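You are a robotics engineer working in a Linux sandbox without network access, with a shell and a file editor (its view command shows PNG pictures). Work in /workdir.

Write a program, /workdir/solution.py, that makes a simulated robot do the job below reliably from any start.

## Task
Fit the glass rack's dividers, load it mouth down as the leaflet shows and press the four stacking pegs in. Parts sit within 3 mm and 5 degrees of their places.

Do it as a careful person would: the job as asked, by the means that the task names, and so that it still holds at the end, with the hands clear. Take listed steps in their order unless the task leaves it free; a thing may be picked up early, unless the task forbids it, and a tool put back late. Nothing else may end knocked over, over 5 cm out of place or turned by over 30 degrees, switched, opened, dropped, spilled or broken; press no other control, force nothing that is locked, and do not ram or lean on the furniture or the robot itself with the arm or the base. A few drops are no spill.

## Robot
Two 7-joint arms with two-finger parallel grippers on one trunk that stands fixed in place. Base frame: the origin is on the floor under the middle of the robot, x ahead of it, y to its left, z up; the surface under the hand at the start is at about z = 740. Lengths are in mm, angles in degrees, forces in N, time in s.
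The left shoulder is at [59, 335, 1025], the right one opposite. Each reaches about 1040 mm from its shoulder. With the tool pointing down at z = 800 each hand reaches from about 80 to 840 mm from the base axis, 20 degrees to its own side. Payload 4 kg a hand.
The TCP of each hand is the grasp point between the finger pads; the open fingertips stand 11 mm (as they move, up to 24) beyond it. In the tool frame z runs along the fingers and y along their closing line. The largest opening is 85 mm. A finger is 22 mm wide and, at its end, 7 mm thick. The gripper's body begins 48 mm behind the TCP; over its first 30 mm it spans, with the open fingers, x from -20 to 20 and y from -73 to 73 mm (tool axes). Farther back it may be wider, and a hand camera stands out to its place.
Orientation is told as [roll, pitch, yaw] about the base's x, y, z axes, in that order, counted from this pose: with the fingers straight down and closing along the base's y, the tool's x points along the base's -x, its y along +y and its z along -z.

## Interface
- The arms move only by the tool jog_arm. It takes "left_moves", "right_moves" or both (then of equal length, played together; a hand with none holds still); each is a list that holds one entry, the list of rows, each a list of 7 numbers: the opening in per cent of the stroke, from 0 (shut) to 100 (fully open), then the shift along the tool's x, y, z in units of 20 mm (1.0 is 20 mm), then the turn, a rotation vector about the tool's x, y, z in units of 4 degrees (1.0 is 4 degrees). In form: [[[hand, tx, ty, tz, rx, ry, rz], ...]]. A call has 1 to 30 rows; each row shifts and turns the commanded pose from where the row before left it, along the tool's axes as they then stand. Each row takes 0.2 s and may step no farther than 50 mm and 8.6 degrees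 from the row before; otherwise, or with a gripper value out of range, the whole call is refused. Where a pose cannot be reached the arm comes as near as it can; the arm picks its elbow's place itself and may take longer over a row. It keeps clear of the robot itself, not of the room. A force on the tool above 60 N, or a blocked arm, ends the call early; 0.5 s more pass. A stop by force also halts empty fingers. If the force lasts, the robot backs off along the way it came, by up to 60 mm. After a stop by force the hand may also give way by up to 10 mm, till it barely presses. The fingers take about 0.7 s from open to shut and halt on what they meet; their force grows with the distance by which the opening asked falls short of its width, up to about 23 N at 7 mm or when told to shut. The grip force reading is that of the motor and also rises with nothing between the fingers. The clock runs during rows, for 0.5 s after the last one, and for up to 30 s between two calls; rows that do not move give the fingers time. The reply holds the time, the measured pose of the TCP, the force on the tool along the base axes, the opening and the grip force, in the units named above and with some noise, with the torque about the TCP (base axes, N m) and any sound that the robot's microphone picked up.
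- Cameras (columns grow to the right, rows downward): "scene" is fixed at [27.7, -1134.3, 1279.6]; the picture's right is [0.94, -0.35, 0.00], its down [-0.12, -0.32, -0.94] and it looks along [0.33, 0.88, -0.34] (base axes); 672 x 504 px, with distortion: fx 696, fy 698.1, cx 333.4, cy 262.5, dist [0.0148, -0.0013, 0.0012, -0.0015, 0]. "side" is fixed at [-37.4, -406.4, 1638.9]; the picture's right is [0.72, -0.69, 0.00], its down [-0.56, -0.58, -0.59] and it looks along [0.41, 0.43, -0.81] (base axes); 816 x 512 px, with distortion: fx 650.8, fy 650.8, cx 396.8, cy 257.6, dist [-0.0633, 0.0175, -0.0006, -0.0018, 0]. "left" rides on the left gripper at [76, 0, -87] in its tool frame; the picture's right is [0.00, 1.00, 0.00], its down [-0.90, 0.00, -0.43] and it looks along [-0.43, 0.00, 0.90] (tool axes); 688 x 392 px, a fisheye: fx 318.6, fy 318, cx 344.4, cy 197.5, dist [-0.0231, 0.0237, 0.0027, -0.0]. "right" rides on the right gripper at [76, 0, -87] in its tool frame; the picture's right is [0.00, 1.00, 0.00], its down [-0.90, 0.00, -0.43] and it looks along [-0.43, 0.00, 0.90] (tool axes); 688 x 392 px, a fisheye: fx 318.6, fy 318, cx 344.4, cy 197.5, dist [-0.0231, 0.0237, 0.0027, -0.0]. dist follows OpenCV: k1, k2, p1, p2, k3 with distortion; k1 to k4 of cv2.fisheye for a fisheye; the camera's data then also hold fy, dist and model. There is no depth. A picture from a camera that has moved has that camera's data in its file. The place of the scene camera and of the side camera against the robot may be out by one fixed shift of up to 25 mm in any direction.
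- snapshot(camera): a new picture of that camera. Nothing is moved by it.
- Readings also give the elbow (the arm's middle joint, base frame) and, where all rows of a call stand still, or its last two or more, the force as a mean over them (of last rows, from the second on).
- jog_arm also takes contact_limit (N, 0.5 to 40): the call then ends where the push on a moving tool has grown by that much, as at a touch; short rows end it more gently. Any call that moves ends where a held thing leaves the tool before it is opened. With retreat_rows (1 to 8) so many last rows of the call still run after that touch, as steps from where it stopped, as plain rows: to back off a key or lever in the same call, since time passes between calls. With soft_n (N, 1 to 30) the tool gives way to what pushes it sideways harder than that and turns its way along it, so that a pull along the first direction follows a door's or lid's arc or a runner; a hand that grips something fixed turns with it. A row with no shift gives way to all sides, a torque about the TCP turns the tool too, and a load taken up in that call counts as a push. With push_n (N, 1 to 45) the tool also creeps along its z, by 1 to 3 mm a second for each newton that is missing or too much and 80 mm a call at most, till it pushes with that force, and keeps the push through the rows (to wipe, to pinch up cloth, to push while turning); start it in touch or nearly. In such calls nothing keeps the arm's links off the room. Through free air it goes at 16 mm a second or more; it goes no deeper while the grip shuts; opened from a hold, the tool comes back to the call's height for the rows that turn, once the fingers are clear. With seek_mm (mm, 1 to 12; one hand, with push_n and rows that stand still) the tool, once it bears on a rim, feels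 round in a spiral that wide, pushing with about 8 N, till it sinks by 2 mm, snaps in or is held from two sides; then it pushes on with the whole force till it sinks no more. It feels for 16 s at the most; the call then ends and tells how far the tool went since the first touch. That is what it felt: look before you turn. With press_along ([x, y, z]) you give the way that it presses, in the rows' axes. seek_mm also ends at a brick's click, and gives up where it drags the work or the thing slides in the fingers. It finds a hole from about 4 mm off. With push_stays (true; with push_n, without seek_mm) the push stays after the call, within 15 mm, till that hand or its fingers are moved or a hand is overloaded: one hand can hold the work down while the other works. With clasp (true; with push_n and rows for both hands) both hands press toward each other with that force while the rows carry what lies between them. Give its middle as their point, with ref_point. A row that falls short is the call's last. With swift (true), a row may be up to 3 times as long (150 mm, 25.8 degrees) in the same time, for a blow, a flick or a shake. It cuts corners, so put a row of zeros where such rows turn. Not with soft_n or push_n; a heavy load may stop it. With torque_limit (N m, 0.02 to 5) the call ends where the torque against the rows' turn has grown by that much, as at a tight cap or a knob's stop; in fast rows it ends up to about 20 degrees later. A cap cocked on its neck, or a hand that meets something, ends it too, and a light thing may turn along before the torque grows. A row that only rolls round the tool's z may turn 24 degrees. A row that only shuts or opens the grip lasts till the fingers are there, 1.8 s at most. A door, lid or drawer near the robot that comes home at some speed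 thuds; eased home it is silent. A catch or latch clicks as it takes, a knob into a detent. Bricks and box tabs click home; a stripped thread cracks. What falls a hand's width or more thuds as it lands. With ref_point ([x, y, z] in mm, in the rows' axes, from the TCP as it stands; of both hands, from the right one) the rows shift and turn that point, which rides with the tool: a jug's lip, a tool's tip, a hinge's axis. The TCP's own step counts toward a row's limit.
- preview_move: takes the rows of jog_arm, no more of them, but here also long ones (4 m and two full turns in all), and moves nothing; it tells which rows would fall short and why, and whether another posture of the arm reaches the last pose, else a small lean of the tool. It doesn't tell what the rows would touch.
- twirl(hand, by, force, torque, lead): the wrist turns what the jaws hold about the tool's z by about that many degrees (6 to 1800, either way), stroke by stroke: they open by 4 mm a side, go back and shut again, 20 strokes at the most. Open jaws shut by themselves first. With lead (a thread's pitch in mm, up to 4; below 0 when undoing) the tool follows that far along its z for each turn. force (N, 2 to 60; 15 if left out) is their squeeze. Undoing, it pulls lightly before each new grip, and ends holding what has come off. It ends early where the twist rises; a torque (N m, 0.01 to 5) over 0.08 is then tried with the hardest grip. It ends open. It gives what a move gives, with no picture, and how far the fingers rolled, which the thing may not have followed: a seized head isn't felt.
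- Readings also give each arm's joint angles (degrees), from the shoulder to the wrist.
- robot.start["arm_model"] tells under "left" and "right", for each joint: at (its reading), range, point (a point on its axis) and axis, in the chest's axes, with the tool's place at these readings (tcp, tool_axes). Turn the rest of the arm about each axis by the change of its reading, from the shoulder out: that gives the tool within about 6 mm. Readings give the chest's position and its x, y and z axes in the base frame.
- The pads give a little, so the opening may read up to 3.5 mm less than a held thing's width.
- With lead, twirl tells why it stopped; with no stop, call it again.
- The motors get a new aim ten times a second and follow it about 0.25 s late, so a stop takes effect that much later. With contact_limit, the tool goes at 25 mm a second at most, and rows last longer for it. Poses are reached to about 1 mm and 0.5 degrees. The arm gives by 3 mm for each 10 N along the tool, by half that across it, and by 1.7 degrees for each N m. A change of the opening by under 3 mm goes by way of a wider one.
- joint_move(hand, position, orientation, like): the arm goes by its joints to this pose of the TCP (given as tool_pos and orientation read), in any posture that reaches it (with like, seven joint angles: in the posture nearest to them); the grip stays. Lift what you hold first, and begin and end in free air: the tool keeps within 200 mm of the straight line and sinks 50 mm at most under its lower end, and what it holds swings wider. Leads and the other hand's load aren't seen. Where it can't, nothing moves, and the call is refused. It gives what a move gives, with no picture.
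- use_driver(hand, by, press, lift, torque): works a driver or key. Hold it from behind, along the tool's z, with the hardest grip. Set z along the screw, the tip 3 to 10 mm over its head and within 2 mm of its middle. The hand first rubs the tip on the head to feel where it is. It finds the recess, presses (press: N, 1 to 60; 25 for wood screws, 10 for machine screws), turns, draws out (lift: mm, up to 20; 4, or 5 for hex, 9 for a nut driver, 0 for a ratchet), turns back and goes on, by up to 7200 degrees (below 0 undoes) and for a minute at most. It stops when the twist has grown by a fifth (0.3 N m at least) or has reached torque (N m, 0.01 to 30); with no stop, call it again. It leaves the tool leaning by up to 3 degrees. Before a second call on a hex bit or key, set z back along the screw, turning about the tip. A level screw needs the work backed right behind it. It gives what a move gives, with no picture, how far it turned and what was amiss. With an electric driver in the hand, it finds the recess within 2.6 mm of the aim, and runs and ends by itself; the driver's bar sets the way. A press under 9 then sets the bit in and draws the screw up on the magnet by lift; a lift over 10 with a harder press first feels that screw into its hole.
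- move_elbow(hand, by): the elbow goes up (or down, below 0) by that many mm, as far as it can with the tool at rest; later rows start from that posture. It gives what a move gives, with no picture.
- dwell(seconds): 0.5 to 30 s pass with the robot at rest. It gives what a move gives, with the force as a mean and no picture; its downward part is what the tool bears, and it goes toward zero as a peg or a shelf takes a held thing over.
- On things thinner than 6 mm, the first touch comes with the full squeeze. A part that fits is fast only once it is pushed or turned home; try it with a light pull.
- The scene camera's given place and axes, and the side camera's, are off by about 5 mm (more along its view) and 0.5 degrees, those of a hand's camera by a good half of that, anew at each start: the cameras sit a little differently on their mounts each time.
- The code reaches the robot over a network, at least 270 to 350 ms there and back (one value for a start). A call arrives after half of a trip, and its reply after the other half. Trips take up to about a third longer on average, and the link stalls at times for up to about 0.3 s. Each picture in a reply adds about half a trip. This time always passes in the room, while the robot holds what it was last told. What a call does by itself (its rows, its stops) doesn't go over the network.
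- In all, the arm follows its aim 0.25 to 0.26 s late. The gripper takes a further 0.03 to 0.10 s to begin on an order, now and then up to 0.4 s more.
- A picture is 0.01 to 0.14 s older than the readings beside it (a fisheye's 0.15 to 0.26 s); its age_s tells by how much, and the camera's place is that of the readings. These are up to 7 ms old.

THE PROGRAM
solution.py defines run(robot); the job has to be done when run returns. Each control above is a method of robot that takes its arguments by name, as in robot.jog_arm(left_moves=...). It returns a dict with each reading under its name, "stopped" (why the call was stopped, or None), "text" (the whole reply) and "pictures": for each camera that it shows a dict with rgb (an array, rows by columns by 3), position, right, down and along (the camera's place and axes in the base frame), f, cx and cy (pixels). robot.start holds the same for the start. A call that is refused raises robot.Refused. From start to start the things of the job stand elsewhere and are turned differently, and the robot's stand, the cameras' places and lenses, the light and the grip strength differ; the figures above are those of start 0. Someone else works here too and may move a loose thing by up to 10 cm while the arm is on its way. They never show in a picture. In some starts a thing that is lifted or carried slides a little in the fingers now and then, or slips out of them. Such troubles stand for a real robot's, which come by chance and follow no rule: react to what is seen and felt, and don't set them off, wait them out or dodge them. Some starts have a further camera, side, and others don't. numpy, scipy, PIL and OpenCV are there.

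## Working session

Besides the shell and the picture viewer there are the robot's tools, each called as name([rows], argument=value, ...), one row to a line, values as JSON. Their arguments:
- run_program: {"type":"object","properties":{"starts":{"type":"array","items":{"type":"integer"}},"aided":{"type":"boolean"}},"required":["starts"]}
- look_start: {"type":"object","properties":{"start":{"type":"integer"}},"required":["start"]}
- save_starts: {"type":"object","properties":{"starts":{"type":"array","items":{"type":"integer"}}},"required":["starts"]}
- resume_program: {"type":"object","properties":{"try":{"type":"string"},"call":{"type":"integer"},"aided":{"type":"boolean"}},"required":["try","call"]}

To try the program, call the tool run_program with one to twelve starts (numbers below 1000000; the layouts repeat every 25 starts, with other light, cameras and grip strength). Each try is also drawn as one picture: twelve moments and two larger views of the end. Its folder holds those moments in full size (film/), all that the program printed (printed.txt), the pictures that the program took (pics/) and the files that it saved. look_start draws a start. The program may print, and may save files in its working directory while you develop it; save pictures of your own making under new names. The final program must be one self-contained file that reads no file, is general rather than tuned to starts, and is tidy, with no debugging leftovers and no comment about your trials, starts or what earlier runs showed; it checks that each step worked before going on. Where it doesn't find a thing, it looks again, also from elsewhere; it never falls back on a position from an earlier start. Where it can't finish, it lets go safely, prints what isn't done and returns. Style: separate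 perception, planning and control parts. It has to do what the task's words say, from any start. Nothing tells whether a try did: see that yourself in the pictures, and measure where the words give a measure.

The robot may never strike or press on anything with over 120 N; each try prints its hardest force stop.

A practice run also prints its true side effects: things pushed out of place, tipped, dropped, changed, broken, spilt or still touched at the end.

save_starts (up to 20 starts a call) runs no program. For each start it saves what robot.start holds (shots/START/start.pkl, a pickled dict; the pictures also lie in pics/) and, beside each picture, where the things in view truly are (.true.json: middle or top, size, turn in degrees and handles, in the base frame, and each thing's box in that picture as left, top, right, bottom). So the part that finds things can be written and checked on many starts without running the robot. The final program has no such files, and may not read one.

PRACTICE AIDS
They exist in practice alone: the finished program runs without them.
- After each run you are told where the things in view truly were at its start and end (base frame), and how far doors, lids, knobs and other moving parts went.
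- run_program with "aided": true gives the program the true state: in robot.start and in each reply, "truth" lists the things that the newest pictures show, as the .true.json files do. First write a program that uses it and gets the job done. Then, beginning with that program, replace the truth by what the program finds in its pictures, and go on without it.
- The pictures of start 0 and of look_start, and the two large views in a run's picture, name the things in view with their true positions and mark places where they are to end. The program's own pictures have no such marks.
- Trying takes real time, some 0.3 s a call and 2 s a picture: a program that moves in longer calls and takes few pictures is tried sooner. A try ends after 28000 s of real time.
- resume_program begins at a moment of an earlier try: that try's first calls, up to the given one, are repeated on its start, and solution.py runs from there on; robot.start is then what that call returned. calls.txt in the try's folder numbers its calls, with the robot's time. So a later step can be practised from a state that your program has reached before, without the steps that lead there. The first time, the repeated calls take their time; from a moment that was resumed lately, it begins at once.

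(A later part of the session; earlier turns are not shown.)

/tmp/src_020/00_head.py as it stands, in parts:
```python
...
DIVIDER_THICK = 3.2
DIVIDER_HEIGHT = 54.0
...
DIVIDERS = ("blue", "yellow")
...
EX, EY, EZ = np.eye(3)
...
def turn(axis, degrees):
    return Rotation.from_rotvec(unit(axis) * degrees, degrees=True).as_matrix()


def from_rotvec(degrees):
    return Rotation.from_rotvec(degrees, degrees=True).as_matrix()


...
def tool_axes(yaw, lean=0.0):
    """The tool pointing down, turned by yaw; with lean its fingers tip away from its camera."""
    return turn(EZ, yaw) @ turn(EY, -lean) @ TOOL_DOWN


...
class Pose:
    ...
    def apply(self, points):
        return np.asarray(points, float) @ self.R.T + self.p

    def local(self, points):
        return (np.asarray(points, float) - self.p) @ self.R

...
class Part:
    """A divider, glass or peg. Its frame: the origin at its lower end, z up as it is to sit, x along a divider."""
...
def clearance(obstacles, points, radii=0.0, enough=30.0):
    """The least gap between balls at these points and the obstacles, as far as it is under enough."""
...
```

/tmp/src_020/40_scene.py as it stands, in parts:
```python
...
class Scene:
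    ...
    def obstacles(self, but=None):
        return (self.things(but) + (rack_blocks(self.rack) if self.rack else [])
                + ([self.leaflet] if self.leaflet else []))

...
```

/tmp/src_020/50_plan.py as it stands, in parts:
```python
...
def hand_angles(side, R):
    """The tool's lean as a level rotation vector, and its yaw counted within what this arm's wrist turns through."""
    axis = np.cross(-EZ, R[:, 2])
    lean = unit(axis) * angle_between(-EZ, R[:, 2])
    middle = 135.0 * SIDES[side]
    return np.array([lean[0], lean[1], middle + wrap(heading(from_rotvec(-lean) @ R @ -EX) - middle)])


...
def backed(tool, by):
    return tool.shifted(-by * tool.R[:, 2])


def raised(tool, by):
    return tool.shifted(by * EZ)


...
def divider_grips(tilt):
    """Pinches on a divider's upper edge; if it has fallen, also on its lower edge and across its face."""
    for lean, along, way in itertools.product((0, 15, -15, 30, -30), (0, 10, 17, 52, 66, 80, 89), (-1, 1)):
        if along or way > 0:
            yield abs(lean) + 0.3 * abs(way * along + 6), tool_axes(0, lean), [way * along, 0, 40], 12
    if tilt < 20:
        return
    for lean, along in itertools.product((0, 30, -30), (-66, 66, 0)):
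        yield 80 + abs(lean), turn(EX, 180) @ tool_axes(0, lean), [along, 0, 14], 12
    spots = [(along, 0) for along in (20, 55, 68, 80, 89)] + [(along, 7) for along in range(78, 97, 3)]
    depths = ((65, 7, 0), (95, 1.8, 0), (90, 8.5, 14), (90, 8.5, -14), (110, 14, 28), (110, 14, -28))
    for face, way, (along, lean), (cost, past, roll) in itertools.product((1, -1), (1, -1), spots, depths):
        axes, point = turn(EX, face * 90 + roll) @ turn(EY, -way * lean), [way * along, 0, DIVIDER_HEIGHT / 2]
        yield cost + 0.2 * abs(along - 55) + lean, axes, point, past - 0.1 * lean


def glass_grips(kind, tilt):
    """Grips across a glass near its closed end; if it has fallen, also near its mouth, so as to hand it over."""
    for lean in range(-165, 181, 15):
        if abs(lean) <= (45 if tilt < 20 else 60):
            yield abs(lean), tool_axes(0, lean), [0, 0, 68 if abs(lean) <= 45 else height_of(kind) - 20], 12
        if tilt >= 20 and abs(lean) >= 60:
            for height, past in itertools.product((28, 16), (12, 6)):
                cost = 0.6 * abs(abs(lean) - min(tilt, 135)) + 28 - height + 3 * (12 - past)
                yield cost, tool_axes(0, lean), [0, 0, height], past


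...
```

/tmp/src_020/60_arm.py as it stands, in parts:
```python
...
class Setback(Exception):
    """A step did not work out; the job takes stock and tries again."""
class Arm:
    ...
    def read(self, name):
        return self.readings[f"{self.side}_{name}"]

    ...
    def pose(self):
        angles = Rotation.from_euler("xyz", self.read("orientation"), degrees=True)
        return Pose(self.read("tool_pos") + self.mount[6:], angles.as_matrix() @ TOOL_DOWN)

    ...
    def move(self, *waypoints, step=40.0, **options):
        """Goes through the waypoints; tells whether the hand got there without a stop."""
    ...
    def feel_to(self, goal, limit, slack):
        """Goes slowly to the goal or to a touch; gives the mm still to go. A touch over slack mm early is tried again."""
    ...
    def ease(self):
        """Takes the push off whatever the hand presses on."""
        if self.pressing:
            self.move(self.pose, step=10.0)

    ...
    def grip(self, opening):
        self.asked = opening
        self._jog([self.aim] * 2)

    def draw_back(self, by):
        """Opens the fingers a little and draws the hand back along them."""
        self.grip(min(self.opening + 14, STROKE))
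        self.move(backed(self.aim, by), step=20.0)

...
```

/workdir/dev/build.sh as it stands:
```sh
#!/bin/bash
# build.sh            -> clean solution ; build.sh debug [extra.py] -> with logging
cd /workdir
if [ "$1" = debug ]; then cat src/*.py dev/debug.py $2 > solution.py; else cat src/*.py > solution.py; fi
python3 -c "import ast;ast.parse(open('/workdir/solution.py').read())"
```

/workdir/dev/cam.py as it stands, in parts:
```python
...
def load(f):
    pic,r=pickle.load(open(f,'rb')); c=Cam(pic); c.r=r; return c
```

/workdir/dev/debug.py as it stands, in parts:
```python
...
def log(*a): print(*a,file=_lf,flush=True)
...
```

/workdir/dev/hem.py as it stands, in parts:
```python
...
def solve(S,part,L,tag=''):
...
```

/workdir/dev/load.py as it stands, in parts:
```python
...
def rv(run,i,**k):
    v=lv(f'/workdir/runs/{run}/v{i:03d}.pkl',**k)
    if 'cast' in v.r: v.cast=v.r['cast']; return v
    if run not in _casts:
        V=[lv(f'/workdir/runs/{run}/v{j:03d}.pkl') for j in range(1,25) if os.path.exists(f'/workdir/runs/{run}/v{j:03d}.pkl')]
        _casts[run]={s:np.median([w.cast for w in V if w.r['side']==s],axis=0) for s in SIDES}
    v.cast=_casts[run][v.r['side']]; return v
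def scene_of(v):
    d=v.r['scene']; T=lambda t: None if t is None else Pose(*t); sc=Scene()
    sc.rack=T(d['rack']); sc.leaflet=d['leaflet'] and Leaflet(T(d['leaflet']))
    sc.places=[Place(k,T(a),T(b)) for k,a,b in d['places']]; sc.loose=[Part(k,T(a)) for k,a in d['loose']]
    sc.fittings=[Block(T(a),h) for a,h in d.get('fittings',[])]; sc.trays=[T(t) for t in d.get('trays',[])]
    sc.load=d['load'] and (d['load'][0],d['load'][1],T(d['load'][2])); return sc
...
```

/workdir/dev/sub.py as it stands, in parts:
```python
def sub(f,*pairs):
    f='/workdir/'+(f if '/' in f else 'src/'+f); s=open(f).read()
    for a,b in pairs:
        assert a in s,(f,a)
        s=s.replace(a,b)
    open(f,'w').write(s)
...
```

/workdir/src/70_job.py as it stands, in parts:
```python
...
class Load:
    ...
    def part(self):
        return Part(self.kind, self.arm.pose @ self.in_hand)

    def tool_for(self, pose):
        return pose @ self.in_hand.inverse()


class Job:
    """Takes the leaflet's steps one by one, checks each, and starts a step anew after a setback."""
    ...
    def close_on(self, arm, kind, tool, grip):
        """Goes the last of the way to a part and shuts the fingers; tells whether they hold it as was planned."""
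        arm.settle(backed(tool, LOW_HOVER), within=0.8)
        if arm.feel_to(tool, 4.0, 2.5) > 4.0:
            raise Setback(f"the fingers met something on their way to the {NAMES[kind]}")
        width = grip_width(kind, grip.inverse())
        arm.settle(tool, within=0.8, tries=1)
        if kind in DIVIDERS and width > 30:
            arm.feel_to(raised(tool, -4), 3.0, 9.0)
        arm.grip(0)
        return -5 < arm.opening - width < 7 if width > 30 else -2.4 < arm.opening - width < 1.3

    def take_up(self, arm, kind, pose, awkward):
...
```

```bash
cd /workdir && grep -vE "no route|untwist|preview|  look|  rack|slid" runs/022_start1/log.txt | cut -c1-210 | head -120
```

```text
RELAY PLAN left blue at [656.2 282.8 758.4] tilt 63 cost 123.0 skew 0 open 73 tool [652.1 193.9 770.6] [ -0.4 -12.8 269.2] end None None (3.7s)
     #3 l t377.9 n2 [632.  194.8 857.7] e [-0.1  0.3 -0.6] [ -0. -13. 269.] F [-0.2  0.4  0. ] w 73.7    
  recheck  (0.0s)
     #5 l t379.9 n3 [642.1 194.  811.4] e [-0.7 -0.2 -0.1] [ -0. -13. 269.] F [-0.1  0.  -0.7] w 73.7    
     #7 l t381.8 n2 [644.1 193.2 810.6] e [ 0.1 -0.6 -0.1] [  1. -13. 269.] F [-0.2 -0.6  0.1] w 73.7    
     #8 l t384.7 n10 [651.5 194.2 770. ] e [-1.   0.   0.3] [  0. -12. 269.] F [ 1.2 -0.2  0.1] w 73.7  {'contact_limit': 4.0}  
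     #9 l t385.9 n2 [652.9 194.3 769.3] e [-0.4  0.5 -0.2] [  0. -12. 269.] F [0.1 0.1 0. ] w 73.7    
     #10 l t387.3 n2 [653.6 194.5 768. ] e [0.8 1.  2.2] [  0. -13. 269.] F [0.7 0.5 1. ] w 73.7  {'contact_limit': 3.0} stopped in row 2 (left hand): the force on the tool changed by as much as was asked; the 
     #11 l t389.0 n2 [657.3 194.  780.4] e [ 3.7 -0.5 12.4] [ -0. -13. 269.] F [-0.9  0.5 17.2] w 34.7    
!! SETBACK in fetch : the fingers did not close on the blue divider
     #12 l t392.0 n2 [657.9 193.7 785.2] e [ 4.3 -0.8 17.2] [ -0. -13. 269.] F [-0.9  0.5 -0.7] w 45.4    
     #13 l t394.1 n6 [653.3 193.7 857.8] e [ -4.6   0.  -17.4] [  0. -13. 269.] F [-0.5 -0.3 -0.8] w 45.4    
     #14 l t395.4 n2 [658.  194.3 875.1] e [ 0.1  0.6 -0.1] [ -0. -13. 269.] F [-0.1  0.3 -1. ] w 45.4    
!! SHOVES 4 ('left', array([655. , 167.9, 782.5]), array([655.6, 223.9, 782.5])) (4.5s)
     #17 l t410.2 n30 [655.7 169.9 872.2] e [ 0.4 -1.  -0.6] [ 0. -1. 31.] F [-0.5 -0.5 -0.6] w 0.1    
     #18 l t412.8 n9 [655.3 168.5 871.7] e [ 0.3  0.6 -0.8] [-0. -0. -0.] F [-0.1 -0.2 -0.3] w 0.1    
     #19 l t414.5 n4 [654.6 168.3 824. ] e [-0.4  0.4 -0.5] [ 0. -0. -0.] F [-0.9 -0.6  0.7] w 0.1    
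     #20 l t417.4 n10 [654.7 168.1 783.2] e [-0.5  0.5  0.4] [ 0.  0. -1.] F [-0.2  0.3 -0.1] w 0.1  {'contact_limit': 4.0}  
     #21 l t420.8 n13 [656.2 223.1 781.7] e [ 0.3 -0.5 -0.6] [ 0. -0. -0.] F [-0.4 -0.2 -0.6] w 0.1  {'contact_limit': 5.0}  
     #22 l t423.5 n9 [655.4 223.2 870.8] e [-0.8  0.1 -0.9] [ 0. -0. -0.] F [ 0.5  0.3 -0.4] w 0.1    
!! SETBACK in choose_fetch : no blue divider was found where a hand can take it
     #24 l t427.3 n13 [ 445.7  449.7 1029. ] e [ 0.7 -0.3 -1. ] [-0.  0. -0.] F [ 0.4 -0.4  0.3] w 0.1    
     #28 l t433.1 n12 [655.5 281.6 963.9] e [ 0.6 -1.3  0.4] [ 0. -0.  0.] F [0.1 0.2 0.2] w 85.3    
  stray blue [660.7 320.7 770. ] (0.0s)
     #31 l t436.3 n5 [635.4 321.1 924.7] e [-0.1  0.4  0.4] [  0. -15.   0.] F [-0.5  0.1  0.2] w 85.3    
     #34 l t444.0 n29 [645.6 319.7 925.6] e [ 0.4 -1.   0.1] [  0.  -0. 180.] F [ 0.7  0.4 -0.1] w 85.3    
     #37 l t449.8 n20 [661.3 385.4 912.3] e [ 0.6  0.3 -0.2] [-30.  -0. 270.] F [ 0.9 -0.5  0.3] w 85.3    
!! TUMBLED blue [657.  325.4 758.2] ax[89. -1. 45.] x[  -2. -100.    0.] fit 0.90 (1.8s)
!! EXAMINED [657.  325.4 758.2] t63 f0.90 (2.8s)
  recheck y[ 0.1 -0.1  0.1]:0.80 y[-0.9 -0.7 -0.3]:0.80 p[-0.6 -0.3  0.2]:0.91 b[ 0. -0. -0.]:0.90 (0.4s)
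!! SHOVES 4 ('left', array([658.8, 440.4, 782.5]), array([657.9, 386.4, 782.5])) (5.7s)
     #41 l t469.6 n30 [659.8 431.2 879. ] e [ 0.7  0.  -0.1] [-5. -0. 44.] F [-0.6 -0.7 -0.4] w 0.0    
     #42 l t472.7 n11 [659.4 439.8 872.9] e [ 0.6 -0.6  0.5] [ 0.  0. -1.] F [-0.5  1.1 -0.7] w 0.0    
     #43 l t474.4 n4 [657.7 440.6 824. ] e [-1.1  0.2 -0.4] [ 0.  0. -1.] F [ 0.4 -0.1 -0.2] w 0.0    
     #44 l t475.7 n2 [658.9 440.7 824.3] e [-0.5  0.4 -0.4] [ 0.  0. -1.] F [ 0.2  0.5 -0.4] w 0.0    
     #45 l t478.5 n10 [659.6 440.7 782.6] e [ 0.5  0.6 -0. ] [ 0.  0. -1.] F [ 0.4  0.2 -0.5] w 0.0  {'contact_limit': 4.0}  
     #46 l t481.8 n12 [657.6 386.6 782.8] e [-0.   0.5  0.3] [ 0. -0. -1.] F [ 0.7 -0.4  0.3] w 0.0  {'contact_limit': 5.0}  
     #47 l t484.6 n10 [657.1 387.3 873.2] e [-0.5  0.7  0.4] [ 0. -0. -1.] F [-0.2 -0.2 -0.7] w 0.0    
!! SETBACK in choose_fetch : no blue divider was found where a hand can take it
     #49 l t488.3 n12 [ 444.7  450.2 1028.4] e [-0.3  0.2 -1.6] [-0. -0. -0.] F [ 0.6 -0.8  0. ] w 0.0    
     #53 l t493.9 n11 [656.5 325.4 960.6] e [ 0.7  0.7 -2.9] [-0.  1. 30.] F [1.2 0.6 0.1] w 85.3    
  stray blue [658.7 279.6 770. ] (0.0s)
     #56 l t498.4 n13 [658.7 295.4 925.7] e [0.  0.3 0.2] [ 0.  0. 90.] F [-0.2 -0.2 -0.7] w 85.3    
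     #59 l t504.3 n20 [593.7 280.2 912.2] e [-0.6  0.6 -0.3] [ -0. -30.  -0.] F [ 0.9 -0.2  0.6] w 85.3    
     #62 l t512.2 n30 [646.7 299.7 922.1] e [ 0.2 -0.4  0.1] [-12.  -6. 219.] F [-0.6 -0.7  0.3] w 85.3    
     #63 l t515.5 n12 [658.6 305.2 923.8] e [-0.1  0.3 -0.5] [-15.  -0. 270.] F [ 0.3  0.2 -0.3] w 85.3    
!! TUMBLED blue [656.3 283.1 758. ] ax[90. -1. 44.] x[  2. 100.  -0.] fit 0.94 (1.8s)
!! EXAMINED [656.3 283.1 758. ] t64 f0.94 (2.5s)
  recheck y[-0.   0.1 -0.4]:0.78 y[ 0.4  0.7 -0.1]:0.88 p[-0.3  0.3 -0.1]:0.92 b[ 0. -0. -0.]:0.94 (0.4s)
RELAY PLAN left blue at [656.3 283.1 758. ] tilt 64 cost 150.9 skew 0 open 69 tool [655.1 192.1 766.6] [  6.8   1.6 269. ] end None None (6.8s)
     #67 l t525.5 n9 [657.4 180.8 856. ] e [-0.2 -0.7  0.1] [  7.   1. 269.] F [-0.1 -0.1 -0.3] w 69.2    
  recheck  (0.0s)
     #69 l t527.5 n3 [655.8 187.7 808.4] e [-0.5  0.6  0.1] [  7.   2. 269.] F [-0.4  1.4 -0.2] w 69.2    
     #71 l t529.4 n2 [656.5 186.8 807.6] e [ 0.2 -0.  -0.1] [  7.   1. 269.] F [-0.8 -0.7 -0.4] w 69.2    
     #72 l t532.2 n10 [654.7 192.3 765.9] e [-0.4  0.  -0.3] [  7.   1. 269.] F [-0.6 -0.6 -0.3] w 69.2  {'contact_limit': 4.0}  
     #73 l t533.6 n2 [655.2 191.8 762.3] e [-0.2 -0.5  0.1] [  7.   1. 269.] F [ 0.3  0.1 -0.4] w 69.6  {'contact_limit': 3.0} stopped in row 2 (left hand): the force on the tool changed by as much as was asked
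     #74 l t535.7 n2 [659.6 191.7 769. ] e [ 4.4 -0.1  6.7] [  7.   0. 269.] F [4.6 0.4 7.4] w 3.0    
!! SETBACK in fetch : the fingers did not close on the blue divider
     #75 l t537.6 n2 [659.3 191.7 769.3] e [ 4.1 -0.1  7. ] [  7.   0. 269.] F [ 0.  -0.9  0. ] w 12.8    
     #76 l t539.8 n6 [655.6 192.  852.5] e [-3.7  0.3 -6.8] [  7.   1. 269.] F [-0.1 -0.4  1. ] w 12.8    
     #77 l t541.1 n2 [660.2 191.6 859.2] e [ 0.9 -0.1 -0.1] [  7.   0. 269.] F [-0.7 -0.1 -0.2] w 12.8    
     #79 l t548.4 n30 [ 463.   425.2 1014.6] e [-1.5 -1.3  0.2] [ 1. -0. 25.] F [0.1 0.  0.7] w 12.8    
     #80 l t550.8 n8 [ 444.6  449.6 1029.7] e [-0.4 -0.4 -0.3] [ 0. -0.  0.] F [ 0.1 -0.2 -0.4] w 12.8    
     #84 l t559.1 n23 [657.6 283.5 963. ] e [-0.   1.  -0.5] [  0.   0. 150.] F [-0.1  0.3 -0.1] w 84.7    
  stray blue [658.1 280.2 770. ] (0.0s)
     #87 l t562.8 n9 [650.1 293.2 925.3] e [-0.3 -0.4 -0.2] [ -0.   0. 120.] F [-0.1  0.6 -1. ] w 84.7    
     #90 l t569.0 n22 [671.5 302.2 924.1] e [ 0.7  0.1 -0.2] [-13.   8. 240.] F [-0.9 -0.1 -0.5] w 84.7    
     #93 l t577.0 n30 [641.5 294.2 924.9] e [0.3 0.  0.7] [ -8. -10.   8.] F [-0.8 -1.  -0.9] w 84.7    
     #94 l t579.9 n10 [636.3 293.1 924.2] e [ 0.   0.3 -0.1] [ -7. -13. -30.] F [0.7 0.  0. ] w 84.7    
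!! TUMBLED blue [660.5 285.3 771.9] ax[  0.   0. 100.] x[  -2. -100.    0.] fit 0.82 (1.9s)
!! EXAMINED [660.5 285.2 771.7] t0 f0.82 (2.7s)
  recheck y[-0.4  0.1  0.6]:0.85 y[-0.5  0.1  0. ]:0.87 p[-0.1  0.2 -0.1]:0.83 b[ 0. -0.  0.]:0.82 (0.4s)
     #97 r t589.5 n17 [ 454.9 -212.8  960.9] e [-0.1  0.  -0.4] [ 44. -20. -52.] F [ 0.1  0.  -0.3] w 85.3    
PLAN left blue at [660.5 285.2 771.7] tilt 0 cost 23.0 skew 0 open 24 tool [660.6 285.3 797.1] [-0.1  0.2 89. ] end [592.7   0.  798.4] [ 0.  -0.  89.9] (5.4s)
     #100 l t595.7 n21 [660.3 285.3 887.1] e [-0.5 -0.1  0.1] [-0.  0. 89.] F [ 1.  -0.4 -0.1] w 24.0    
  recheck b[ 0.5 -0.2 -0.4]:1.00 (0.1s)
     #102 l t597.8 n3 [661.4 285.  838.9] e [ 0.2 -0.1  0.3] [-0.  0. 89.] F [ 0.6 -0.2  0.4] w 24.0    
     #104 l t601.2 n10 [660.9 284.9 796.7] e [-0.2 -0.1  0.1] [ 0. -0. 89.] F [ 0.4  0.7 -0.1] w 24.0  {'contact_limit': 4.0}  
     #105 l t602.9 n2 [660.9 285.1 796.8] e [-0.1  0.1  0.2] [ 0. -0. 89.] F [-0.1 -0.1  0. ] w 2.7    
HELD blue w 2.7 in hand [ 0.3  0.1 52.4] ax[   0    0 -100] yaw0.3 (5.7s)
     #108 r t606.6 n9 [ 437.4 -186.9  980.1] e [ 0.   0.3 -1.3] [ 32. -27. -40.] F [-0.2 -0.1  0.9] w 85.3    
     #110 l t612.2 n20 [592.1   0.3 870.1] e [-0.5  0.1 -0.3] [ 0. -0. 90.] F [-0.5 -0.3 -0.3] w 2.7    
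  INHAND blue [-0.4 -0.1 53.1] ax[  -1    0 -100] yaw0.2 fit 0.89 (0.1s)
     #113 l t614.8 n2 [593.1  -0.5 864.5] e [ 0.6  0.6 -0.4] [ 4. -0. 90.] F [-0.2  0.3 -0.5] w 2.7    
     #114 l t616.0 n2 [592.   -1.8 865.5] e [-0.2 -0.3  0.4] [ 4. -0. 90.] F [ 0.1 -0.1 -0.9] w 2.7    
     #115 l t617.4 n2 [592.9  -0.7 865.3] e [0.3 0.3 0.6] [ 4. -0. 90.] F [ 0.4 -0.2 -0.5] w 2.7    
     #116 l t621.5 n16 [592.5  -1.4 834.4] e [-0.  -0.5 -0.6] [ 0.  0. 90.] F [ 0.2 -0.3  0.1] w 2.7  {'contact_limit': 10.0}  
     #117 l t623.7 n7 [592.8  -1.2 808.8] e [ 0.3 -0.6  0.4] [ 1. -0. 90.] F [-0.4 -2.5 -0.4] w 2.7  {'contact_limit': 10.0}  
     #118 l t625.4 n4 [592.9   0.6 798.6] e [0.5 1.1 3.8] [ 1. -0. 90.] F [-1.6  0.6  7. ] w 2.7  {'contact_limit': 10.0}  
     #119 l t626.6 n2 [592.5   1.2 798.6] e [-0.4  0.6  0. ] [ 1. -0. 90.] F [-0.3 -1.5  0.7] w 2.7    
     #120 l t628.0 n2 [592.7   1.8 799.5] e [-0.   1.   0.9] [ 1. -0. 90.] F [ 0.  -0.1  0. ] w 14.1    
     #121 l t630.7 n9 [592.6   0.6 888.6] e [-0.1 -0.6 -0.4] [ 1. -0. 90.] F [-0.3 -0.3  0.1] w 14.1    
MEASURE blue [33.  0.] err [ 1.4 -0.3  0.2] fit 0.92 d [ 0.7  1.2 -0.3] (0.1s)
     #125 l t636.5 n16 [ 442.9  448.2 1030.4] e [-2.1 -1.8  0.4] [ 0. -0.  0.] F [-0.6 -0.4  0.4] w 14.1    
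     #127 r t640.7 n15 [ 446.1 -451.  1030.9] e [ 1.1 -1.   0.9] [ 0. -0.  0.] F [ 0.4  0.3 -0.4] w 85.3    
END 2
```

```bash
cd /workdir && cat > /tmp/e.py <<'E'
exec(open('dev/sub.py').read())
sub('70_job.py',
('''        if kind in DIVIDERS and width > 30:
            arm.feel_to(raised(tool, -4), 3.0, 9.0)
        arm.grip(0)
''','''        if kind in DIVIDERS and width > 30:
            arm.scoop()
        else:
            arm.grip(0)
'''))
sub('60_arm.py',
('''    def draw_back(self, by):
''','''    def scoop(self):
        """Shuts the fingers low down across a plate. If it rears up between them, it is set upright."""
        self.feel_to(raised(self.pose, -4), 3.0, 9.0)
        self.grip(0)
        for _ in range(4):
            self.ease()
        if self.opening < 2 * DIVIDER_THICK:
            across = self.pose.R[:, 1]
            self.move(Pose(self.pose.p, from_rotvec(across[2] * np.degrees(np.cross(EZ, across))) @ self.pose.R))

    def draw_back(self, by):
'''))
E
python3 /tmp/e.py; python3 - <<'E'
exec(open('/workdir/dev/load.py').read())
R=turn(EY,-12)@tool_axes(89); a=R[:,1]; print(a,(from_rotvec(a[2]*np.degrees(np.cross(EZ,a)))@R)[:,1])
E
dev/build.sh debug /tmp/res.py; grep -nE "TUMBLED|SHOVES|look" runs/019_start38/log.txt | sed -n 26,40p | cut -c1-150
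```

```text
[-0.98  0.02 -0.21] [-1.    0.02 -0.01]
76:     look v025 left [640.5 396.5 886.7] call 94
79:     look v026 left [641.5 396.  838.7] call 96
95:     look v027 left [615.1 389.6 964.1] call 116
98:     look v028 left [651.9 418.3 926.6] call 119
100:     look v029 left [579.6 403.8 912.9] call 122
103:     look v030 left [655.7 426.6 924.8] call 126
104:!! TUMBLED blue [641.1 406.5 771.5] ax[ -0.   0. 100.] x[  2. 100.  -0.] fit 0.80 (1.7s)
110:     look v031 left [641.5 407.3 886.7] call 132
113:     look v032 left [642.  407.4 837.9] call 134
119:     look v033 left [495.9  97.  872. ] call 141
120:     look v034 right [319.5 -17.  960.1] call 142
130:     look v035 left [497.5  94.9 889.1] call 149
131:     look v036 right [319.5 -17.  960.1] call 150
135:!! SHOVES 4 ('left', array([554.5, 496.3, 770.3]), array([554.5, 441.3, 770.3])) (0.3s)
145:     look v037 left [552.9 375.3 963. ] call 164
```

resume_program(try="021_start1", call=194)

```text
start 1: the program ran to its end; ended at 617 s after 132 calls; force stops 0; side effects: none; picture: runs/023_start1/film.png
truly, at the start (base frame, mm): glass rack middle [560.0, 0.0, 770.0], turned -90.0 degrees; blue divider middle [681.0, 310.0, 771.0], turned -91.0 degrees; yellow divider middle [626.0, 311.0, 771.0], turned -91.0 degrees; blue divider middle [571.0, 312.0, 771.0], turned -91.0 degrees; yellow divider middle [516.0, 313.0, 771.0], turned -91.0 degrees; brass measure middle [647.0, -197.0, 782.0], turned 89.0 degrees; brass measure middle [545.0, -361.0, 782.0], turned 89.0 degrees; brass measure middle [446.0, -276.0, 782.0], turned 89.0 degrees; green beaker middle [646.0, -280.0, 785.0], turned 89.0 degrees; green beaker middle [547.0, -195.0, 785.0], turned 89.0 degrees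; green beaker middle [445.0, -359.0, 785.0], turned 89.0 degrees; tasting glass middle [447.0, -193.0, 788.0], turned 89.0 degrees; tasting glass middle [546.0, -278.0, 788.0], turned 89.0 degrees; tasting glass middle [645.0, -363.0, 788.0], turned 89.0 degrees; stacking peg middle [796.0, 342.0, 767.0], turned 168.0 degrees; stacking peg middle [510.0, 476.0, 767.0], turned -174.0 degrees
truly, at the end (base frame, mm): glass rack middle [560.0, 0.0, 770.0], turned -90.0 degrees; blue divider middle [593.0, 0.0, 773.0], turned -90.0 degrees; yellow divider middle [626.0, 311.0, 771.0], turned -91.0 degrees; blue divider middle [527.0, -1.0, 773.0], turned -90.0 degrees; yellow divider middle [516.0, 313.0, 771.0], turned -91.0 degrees; brass measure middle [647.0, -197.0, 782.0], turned 89.0 degrees; brass measure middle [545.0, -361.0, 782.0], turned 89.0 degrees; brass measure middle [446.0, -276.0, 782.0], turned 89.0 degrees; green beaker middle [646.0, -280.0, 785.0], turned 89.0 degrees; green beaker middle [547.0, -195.0, 785.0], turned 89.0 degrees; green beaker middle [445.0, -359.0, 785.0], turned 89.0 degrees; tasting glass middle [447.0, -193.0, 788.0], turned 89.0 degrees; tasting glass middle [546.0, -278.0, 788.0], turned 89.0 degrees; tasting glass middle [645.0, -363.0, 788.0], turned 89.0 degrees; stacking peg middle [796.0, 342.0, 767.0], turned 168.0 degrees; stacking peg middle [510.0, 476.0, 767.0], turned -174.0 degrees
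Not done: 2 of 2 of the kind 'yellow divider' not seen in place.
Not done: 3 of 3 of the kind 'tasting glass' not seen in place.
Not done: 3 of 3 of the kind 'green beaker' not seen in place.
Not done: 3 of 3 of the kind 'brass measure' not seen in place.
Not done: 4 of 4 of the kind 'stacking peg' not seen in place.
```

```bash
cd /workdir && grep -vE "no route|untwist|preview|  look|  rack|slid" runs/023_start1/log.txt | cut -c1-170 | head -40
```

```text
RELAY PLAN left blue at [656.2 282.8 758.4] tilt 63 cost 123.0 skew 0 open 73 tool [652.1 193.9 770.6] [ -0.4 -12.8 269.2] end None None (3.5s)
     #3 l t377.6 n2 [631.5 194.4 858.1] e [-0.6 -0.1 -0.2] [ -0. -13. 269.] F [ 0.5 -0.9 -0.4] w 73.8    
  recheck  (0.0s)
     #5 l t379.6 n3 [642.5 194.  811.7] e [-0.3 -0.2  0.2] [ -0. -13. 269.] F [ 0.4  0.4 -0.5] w 73.8    
     #7 l t381.6 n2 [644.3 193.3 810.5] e [ 0.2 -0.3  0.1] [  0. -12. 269.] F [-0.1 -0.2 -0.5] w 73.8    
     #8 l t384.4 n10 [653.  193.9 768.5] e [ 0.2 -0.  -0.9] [  0. -12. 269.] F [-0.6  0.  -0.3] w 73.8  {'contact_limit': 4.0}  
     #9 l t385.8 n2 [653.4 193.9 767.6] e [ 0.5 -0.   2.6] [  0. -12. 269.] F [-0.9 -0.2  1.2] w 73.8  {'contact_limit': 3.0} stopped in row 2 (left hand): the force on t
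     #10 l t387.7 n2 [657.5 192.8 780.9] e [ 4.1 -1.1 13.3] [ -0. -13. 269.] F [ 0.3  2.  17.8] w 33.6    
     #11 l t389.1 n3 [659.1 192.6 788.9] e [ 1.6 -0.2  8. ] [ -0. -12. 269.] F [-1.1  1.2 11.1] w 23.2    
     #12 l t390.4 n2 [659.6 192.4 789. ] e [ 2.1 -0.4  8.1] [ -0. -12. 269.] F [-0.4  0.5 11. ] w 22.9    
     #13 l t392.2 n2 [659.4 192.4 794.7] e [-0.2  0.   5.7] [ -1. -12. 269.] F [-3.5  0.1  8.5] w 17.6    
     #14 l t393.4 n2 [658.6 192.4 797.7] e [-0.8  0.   3. ] [ -1. -12. 268.] F [-3.   0.8  5.1] w 14.5    
     #15 l t395.2 n2 [657.3 192.1 801. ] e [-1.3 -0.3  3.3] [ -1. -12. 268.] F [-3.1  1.5  5.8] w 12.4    
!! SETBACK in fetch : the fingers did not close on the blue divider
     #16 l t397.2 n2 [657.7 192.3 801.4] e [-0.9 -0.1  3.7] [ -1. -12. 268.] F [-0.4  0.5 -0.7] w 22.1    
     #17 l t399.3 n6 [657.7 192.8 889.9] e [ 0.   0.5 -1.5] [ -1. -12. 268.] F [0.6 1.2 0.7] w 22.1    
     #19 l t401.8 n6 [655.5 284.9 962.6] e [-1.2  0.7 -0.9] [ -0.  -0. 270.] F [-0.9 -0.2  0. ] w 84.9    
  stray blue [657.5 291.2 770. ] (0.0s)
     #22 l t404.7 n5 [657.2 235.8 916.1] e [-0.3 -0.1 -0.1] [ 15.  -0. 270.] F [-0.7 -0.4 -0.1] w 84.9    
     #25 l t408.7 n11 [657.1 355.  911.8] e [-0.4 -0.5 -0.7] [-30.  -0. 270.] F [-0.3 -0.4  0.6] w 84.9    
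     #28 l t416.5 n30 [657.9 227.2 911.9] e [ 0.4  0.4 -0.6] [30. -0. 90.] F [-0.5  1.  -0.5] w 84.9    
     #29 l t418.2 n4 [657.3 226.4 912.5] e [-0.2 -0.4  0. ] [30. -0. 90.] F [-0.1  0.2  0.9] w 84.9    
!! TUMBLED blue [656.1 280.1 757.7] ax[90. -1. 44.] x[  2. 100.  -0.] fit 0.96 (2.2s)
!! EXAMINED [656.1 280.1 757.7] t64 f0.96 (3.4s)
  recheck y[-1.9 -0.5 -0.3]:0.59 y[-0.7 -0.2 -0.6]:0.89 p[-0.9  0.1  0.1]:0.94 b[0. 0. 0.]:0.96 (0.5s)
RELAY PLAN left blue at [656.1 280.1 757.7] tilt 64 cost 144.5 skew 0 open 69 tool [654.9 192.1 766.2] [ 6.9  1.5 89. ] end None None (8.1s)
     #33 l t429.0 n6 [657.2 181.1 855.6] e [-0.  -0.3  0.2] [ 7.  2. 89.] F [-0.1  0.3 -0.4] w 68.9    
  recheck y[ 0.5  3.  -0.2]:0.47 b[ 0.4  0.8 -0.1]:0.97 (0.2s)
     #35 l t431.3 n3 [656.7 187.7 807.6] e [ 0.2 -0.3 -0.3] [ 7.  2. 89.] F [-0.4  1.   0.5] w 68.9    
     #37 l t434.7 n10 [655.3 194.3 766.1] e [0.1 0.8 0.4] [ 7.  2. 89.] F [-0.1 -0.7  0.7] w 68.9  {'contact_limit': 4.0}  
     #38 l t435.9 n2 [655.1 192.9 765.5] e [-0.2  0.   0.2] [ 7.  2. 89.] F [ 0.2 -0.4 -0.3] w 68.9    
     #39 l t437.3 n2 [655.2 192.7 763.3] e [-0.  -0.2  1.9] [ 7.  2. 89.] F [-0.6  0.2  1.4] w 68.9  {'contact_limit': 3.0} stopped in row 2 (left hand): the force on the
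     #40 l t439.6 n2 [659.6 190.2 769.4] e [ 4.4 -2.5  6.1] [ 6.  1. 89.] F [-0.6 -0.4 -0.2] w 2.9   stopped in row 2 (left hand): the held thing left the tool; the comma
     #41 l t440.9 n2 [659.3 191.4 769.8] e [-0.3  1.2  0.4] [ 6. -0. 89.] F [-1.2  0.2 -0.4] w 2.9    
!! SETBACK in fetch : the fingers did not close on the blue divider
     #42 l t442.4 n2 [659.2 190.7 769.8] e [-0.3  0.   0.2] [ 6. -0. 89.] F [-0.4 -0.3  0.6] w 12.7    
     #43 l t444.4 n6 [658.6 190.9 860. ] e [-0.6  0.2  0.2] [ 6. -0. 89.] F [ 0.4 -0.3  0.2] w 12.7    
     #45 l t449.1 n17 [ 443.9  449.2 1029.8] e [-1.1 -0.8 -0.2] [ 0. -0. -0.] F [ 0.4  0.3 -0.3] w 12.7    
     #49 l t454.9 n12 [656.4 282.  963.5] e [1.1 1.4 0. ] [ 0. -0. 30.] F [-0.2  0.3 -0.7] w 84.6    
  stray blue [663.3 275.5 770. ] (0.0s)
```

```bash
cd /workdir && cat > /tmp/e.py <<'E'
exec(open('dev/sub.py').read())
sub('70_job.py',
('''            arm.scoop()
        else:
            arm.grip(0)
''','''            arm.feel_to(raised(tool, -4), 3.0, 9.0)
        arm.grip(0)
'''))
s=open('src/60_arm.py').read(); a=s.index('    def scoop'); b=s.index('    def draw_back'); open('src/60_arm.py','w').write(s[:a]+s[b:])
s=open('src/50_plan.py').read(); a=s.index('    depths = ((65, 7, 0)'); b=s.index('\n\ndef glass_grips')
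new='''    rise = abs(np.cos(np.radians(tilt)))
    depths = [(65, 7, 90)] + [(90, 1.8 + rise * DIVIDER_HEIGHT / 2, 180 - tilt)] * bool(rise < 0.7)
    for face, way, (along, lean), (cost, past, roll) in itertools.product((1, -1), (1, -1), spots, depths):
        axes, point = turn(EX, face * roll) @ turn(EY, -way * lean), [way * along, 0, DIVIDER_HEIGHT / 2]
        yield cost + 0.2 * abs(along - 55) + lean, axes, point, past - 0.1 * lean
'''
open('src/50_plan.py','w').write(s[:a]+new+s[b:])
E
python3 /tmp/e.py; grep -n "def divider_grips" -A18 src/50_plan.py; cat dev/hem.py
```

```text
65:def divider_grips(tilt):
66-    """Pinches on a divider's upper edge; if it has fallen, also on its lower edge and across its face."""
67-    for lean, along, way in itertools.product((0, 15, -15, 30, -30), (0, 10, 17, 52, 66, 80, 89), (-1, 1)):
68-        if along or way > 0:
69-            yield abs(lean) + 0.3 * abs(way * along + 6), tool_axes(0, lean), [way * along, 0, 40], 12
70-    if tilt < 20:
71-        return
72-    for lean, along in itertools.product((0, 30, -30), (-66, 66, 0)):
73-        yield 80 + abs(lean), turn(EX, 180) @ tool_axes(0, lean), [along, 0, 14], 12
74-    spots = [(along, 0) for along in (20, 55, 68, 80, 89)] + [(along, 7) for along in range(78, 97, 3)]
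75-    rise = abs(np.cos(np.radians(tilt)))
76-    depths = [(65, 7, 90)] + [(90, 1.8 + rise * DIVIDER_HEIGHT / 2, 180 - tilt)] * bool(rise < 0.7)
77-    for face, way, (along, lean), (cost, past, roll) in itertools.product((1, -1), (1, -1), spots, depths):
78-        axes, point = turn(EX, face * roll) @ turn(EY, -way * lean), [way * along, 0, DIVIDER_HEIGHT / 2]
79-        yield cost + 0.2 * abs(along - 55) + lean, axes, point, past - 0.1 * lean
80-
81-
82-def glass_grips(kind, tilt):
83-    """Grips across a glass near its closed end; if it has fallen, also near its mouth, so as to hand it over."""
# offline: can a fallen part be had, directly or after shoves?
exec(open('/workdir/dev/load.py').read())
HANDS={s:Pose(np.array([445.,450*g,1030]),tool_axes(0)) for s,g in SIDES.items()}
def start_of(L): return pickle.load(open(f'/workdir/shots/{L if L<12 else 0}/start.pkl','rb'))
def solve(S,part,L,tag=''):
    P=Planner(S,start_of(L)); tg=[S.rack@pl.pose for pl in S.places if pl.kind==part.kind and not pl.filled]; out=[]; t=time.time()
    for k in range(4):
        P.daring=8.0*k
        for g in P.destinations(part,tg,HANDS):
            f=P.fetches(part,g,HANDS)
            if f:
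                print(tag,part.kind,part.middle.round(),'t%.0f'%part.tilt,out,'GRIP',len(f),'cost %.0f'%f[0].cost,f[0].grip.p.round(),'direct' if g is tg else 'relay','%.0fs'%(time.time()-t),flush=True); return True
        sh=P.shoves(part)
        if not sh: break
        d=sh[0][2].p-sh[0][1].p; d[2]=0; d=unit(d)*(np.linalg.norm(d)-6); out.append(d[:2].round().tolist()); part.pose=part.pose.shifted(d)
    print(tag,part.kind,part.middle.round(),'t%.0f'%part.tilt,out,'NONE','%.0fs'%(time.time()-t),flush=True); return False
```

```bash
cd /workdir && cat > dev/lean.py <<'E'
exec(open('/workdir/dev/hem.py').read())
import copy
ok=n=0
for run,L in [('020_start38',13),('020_start62',12),('020_start64',14),('020_start65',15),('020_start66',16),('021_start1',1),('021_start2',2)][int(sys.argv[1])::2]:
    S0=scene_of(rv(run,24)); rng=np.random.default_rng(L)
    for k in range(4):
        S=copy.deepcopy(S0); blues=[p for p in S.loose if p.kind=='blue']; part=blues[k%len(blues)]; sg=(1,-1)[k//2]
        T=part.pose; part.pose=T@Pose(np.array([rng.uniform(-25,25),sg*49.,2.0]),turn(EX,sg*64))
        n+=1; ok+=solve(S,part,L,run)
print(ok,n)
E
(timeout 550 python3 dev/lean.py 0 > /tmp/l0.txt 2>&1 & timeout 550 python3 dev/lean.py 1 > /tmp/l1.txt 2>&1; wait); cat /tmp/l0.txt /tmp/l1.txt | cut -c1-170
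```

```text
020_start38 blue [666. 388. 758.] t64 [] GRIP 16 cost 96 [-55.   7.  30.] relay 2s
020_start38 blue [666. 388. 758.] t64 [] GRIP 16 cost 96 [-55.   7.  30.] relay 2s
020_start38 blue [617. 440. 758.] t64 [[1.0, 48.0]] GRIP 8 cost 122 [-85.  -7.  31.] relay 7s
020_start38 blue [617. 439. 758.] t64 [[0.0, 20.0]] GRIP 8 cost 123 [-85.  -7.  31.] relay 7s
020_start64 blue [665. 224. 758.] t64 [] GRIP 4 cost 104 [20.  7. 30.] relay 2s
020_start64 blue [665. 247. 758.] t64 [] GRIP 32 cost 102 [55.  7. 30.] relay 2s
020_start64 blue [615. 207. 758.] t64 [[-0.0, -24.0]] GRIP 16 cost 124 [85. -8. 31.] relay 7s
020_start64 blue [616. 223. 758.] t64 [] GRIP 8 cost 163 [97. -8. 31.] relay 2s
020_start66 blue [605. 242. 758.] t64 [] GRIP 8 cost 112 [-20.   7.  30.] relay 2s
020_start66 blue [605. 249. 758.] t64 [] GRIP 24 cost 104 [-20.   7.  30.] relay 2s
020_start66 blue [555. 266. 758.] t64 [] GRIP 4 cost 120 [-97.  -7.  31.] relay 2s
020_start66 blue [555. 277. 758.] t64 [[0.0, 24.0]] GRIP 8 cost 128 [-85.  -7.  31.] relay 8s
021_start2 blue [661. 353. 758.] t64 [] GRIP 44 cost 97 [55.  7. 30.] relay 2s
021_start2 blue [661. 351. 758.] t64 [] GRIP 40 cost 99 [55.  7. 30.] relay 2s
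021_start2 blue [612. 376. 758.] t64 [[1.0, 50.0]] GRIP 8 cost 123 [-85.  -7.  31.] relay 6s
021_start2 blue [612. 362. 758.] t64 [] GRIP 8 cost 120 [-97.  -7.  31.] relay 2s
16 16
020_start62 blue [606. 263. 758.] t64 [[-0.0, -20.0]] GRIP 8 cost 125 [-85.   8.  31.] relay 7s
020_start62 blue [606. 317. 758.] t64 [] GRIP 8 cost 125 [94.  8. 31.] relay 2s
020_start62 blue [655. 279. 758.] t64 [] GRIP 4 cost 104 [-20.  -7.  30.] relay 2s
020_start62 blue [655. 279. 758.] t64 [] GRIP 4 cost 104 [-20.  -7.  30.] relay 2s
020_start65 blue [595. 336. 758.] t64 [] GRIP 12 cost 97 [-55.   7.  30.] relay 2s
020_start65 blue [595. 329. 758.] t64 [] GRIP 12 cost 96 [-55.   7.  30.] relay 2s
020_start65 blue [549. 383. 758.] t64 [[2.0, 26.0]] GRIP 8 cost 127 [-85.  -8.  31.] relay 7s
020_start65 blue [548. 372. 758.] t64 [] GRIP 8 cost 123 [-94.  -8.  31.] relay 2s
021_start1 blue [706. 309. 758.] t64 [] GRIP 16 cost 103 [-20.   7.  30.] relay 2s
021_start1 blue [706. 287. 758.] t64 [] GRIP 16 cost 96 [-55.   7.  30.] relay 2s
021_start1 blue [656. 278. 758.] t64 [[-1.0, -50.0]] GRIP 8 cost 119 [85. -8. 31.] relay 7s
021_start1 blue [656. 288. 758.] t64 [] GRIP 8 cost 122 [94. -8. 31.] relay 2s
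12 12
```

```bash
cd /workdir && cat > dev/lay.py <<'E'

# ---- development only: the first divider is laid on its clips or flat on the table
_laid=[0]; _f0=Job.fetch
def _f1(self,kind,targets):
    _f0(self,kind,targets)
    if _laid[0]: return
    _laid[0]=1; rng=np.random.default_rng(int(abs(self.scene.rack.p[0]*1e4))); load=self.load; arm=load.arm; T=load.part.pose
    ys=[p for p in self.scene.loose if p.kind=='yellow']; sg=np.sign(T.local(ys[int(rng.integers(2))].middle)[1])
    flat=rng.random()<0.4
    if flat:
        tray=self.scene.trays[0]; s=np.sign(tray.local(self.scene.rack.p)[1]); c=[tray.apply([x,-s*y,0]) for x in (-60,0,60) for y in (190,220)]
        c.sort(key=lambda q:-clearance(self.scene.obstacles(),q+np.outer(np.linspace(-100,100,9),tray.R[:,0]),enough=200))
        R=T.R@turn(EZ,90*np.sign(-s*tray.R[:,1]@EY)*0+(90 if hand_angles(arm.side,arm.pose.R)[2]<150 else -90)); target=Pose(c[0]+2*EZ,R@turn(EX,rng.choice([-30,30])))
    else: target=T@Pose(np.array([rng.uniform(-20,20),sg*46,2.0]),turn(EX,sg*28))
    tool=load.tool_for(target); log('!! LAY',flat,target.p)
    arm.move(raised(arm.aim,90),raised(tool,90),tool,step=20.0); arm.grip(60); arm.move(backed(arm.aim,60),raised(backed(arm.aim,60),40),step=20.0)
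    self.load,self.last_seen,self.dropped=None,Part(kind,target),True
    raise Setback('laid')
Job.fetch=_f1
_fn=Job.fill_next
class _Done(Exception): pass
def _fn2(self):
    if sum(bool(p.filled) for p in self.scene.places)>=2: raise _Done
    return _fn(self)
Job.fill_next=_fn2
_do=Job.do
def _do2(self):
    try: _do(self)
    except _Done: pass
Job.do=_do2
_run3=run
def run(robot):
    import io,contextlib
    with contextlib.redirect_stdout(io.StringIO()): _run3(robot)
E
dev/build.sh debug dev/lay.py
```

```text
(no output)
```

run_program(starts=[0,2,3,12,13,16,17,38,62,63])

```text
start 0: the program ran to its end; ended at 337 s after 178 calls; force stops 0; side effects: none; picture: runs/024_start0/film.png
truly, at the start (base frame, mm): 
truly, at the end (base frame, mm):

start 2: the program ran to its end; ended at 686 s after 335 calls; force stops 0; side effects: none; picture: runs/024_start2/film.png
truly, at the start (base frame, mm): 
truly, at the end (base frame, mm):

start 3: the program ran to its end; ended at 352 s after 189 calls; force stops 0; side effects: none; picture: runs/024_start3/film.png
truly, at the start (base frame, mm): 
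truly, at the end (base frame, mm):

start 12: the program ran to its end; ended at 402 s after 215 calls; force stops 0; side effects: none; picture: runs/024_start12/film.png
truly, at the start (base frame, mm): 
truly, at the end (base frame, mm):

start 13: the program ran to its end; ended at 397 s after 215 calls; force stops 0; side effects: none; picture: runs/024_start13/film.png
truly, at the start (base frame, mm): 
truly, at the end (base frame, mm):

start 16: the program ran to its end; ended at 325 s after 176 calls; force stops 0; side effects: none; picture: runs/024_start16/film.png
truly, at the start (base frame, mm): 
truly, at the end (base frame, mm):

start 17: the program ran to its end; ended at 414 s after 218 calls; force stops 0; side effects: none; picture: runs/024_start17/film.png
truly, at the start (base frame, mm): 
truly, at the end (base frame, mm):

start 38: the program ran to its end; ended at 355 s after 185 calls; force stops 0; side effects: none; picture: runs/024_start38/film.png
truly, at the start (base frame, mm): 
truly, at the end (base frame, mm):

start 62: the program ran to its end; ended at 335 s after 188 calls; force stops 0; side effects: none; picture: runs/024_start62/film.png
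truly, at the start (base frame, mm): 
truly, at the end (base frame, mm):

start 63: the program ran to its end; ended at 377 s after 200 calls; force stops 0; side effects: none; picture: runs/024_start63/film.png
truly, at the start (base frame, mm): 
truly, at the end (base frame, mm):
```

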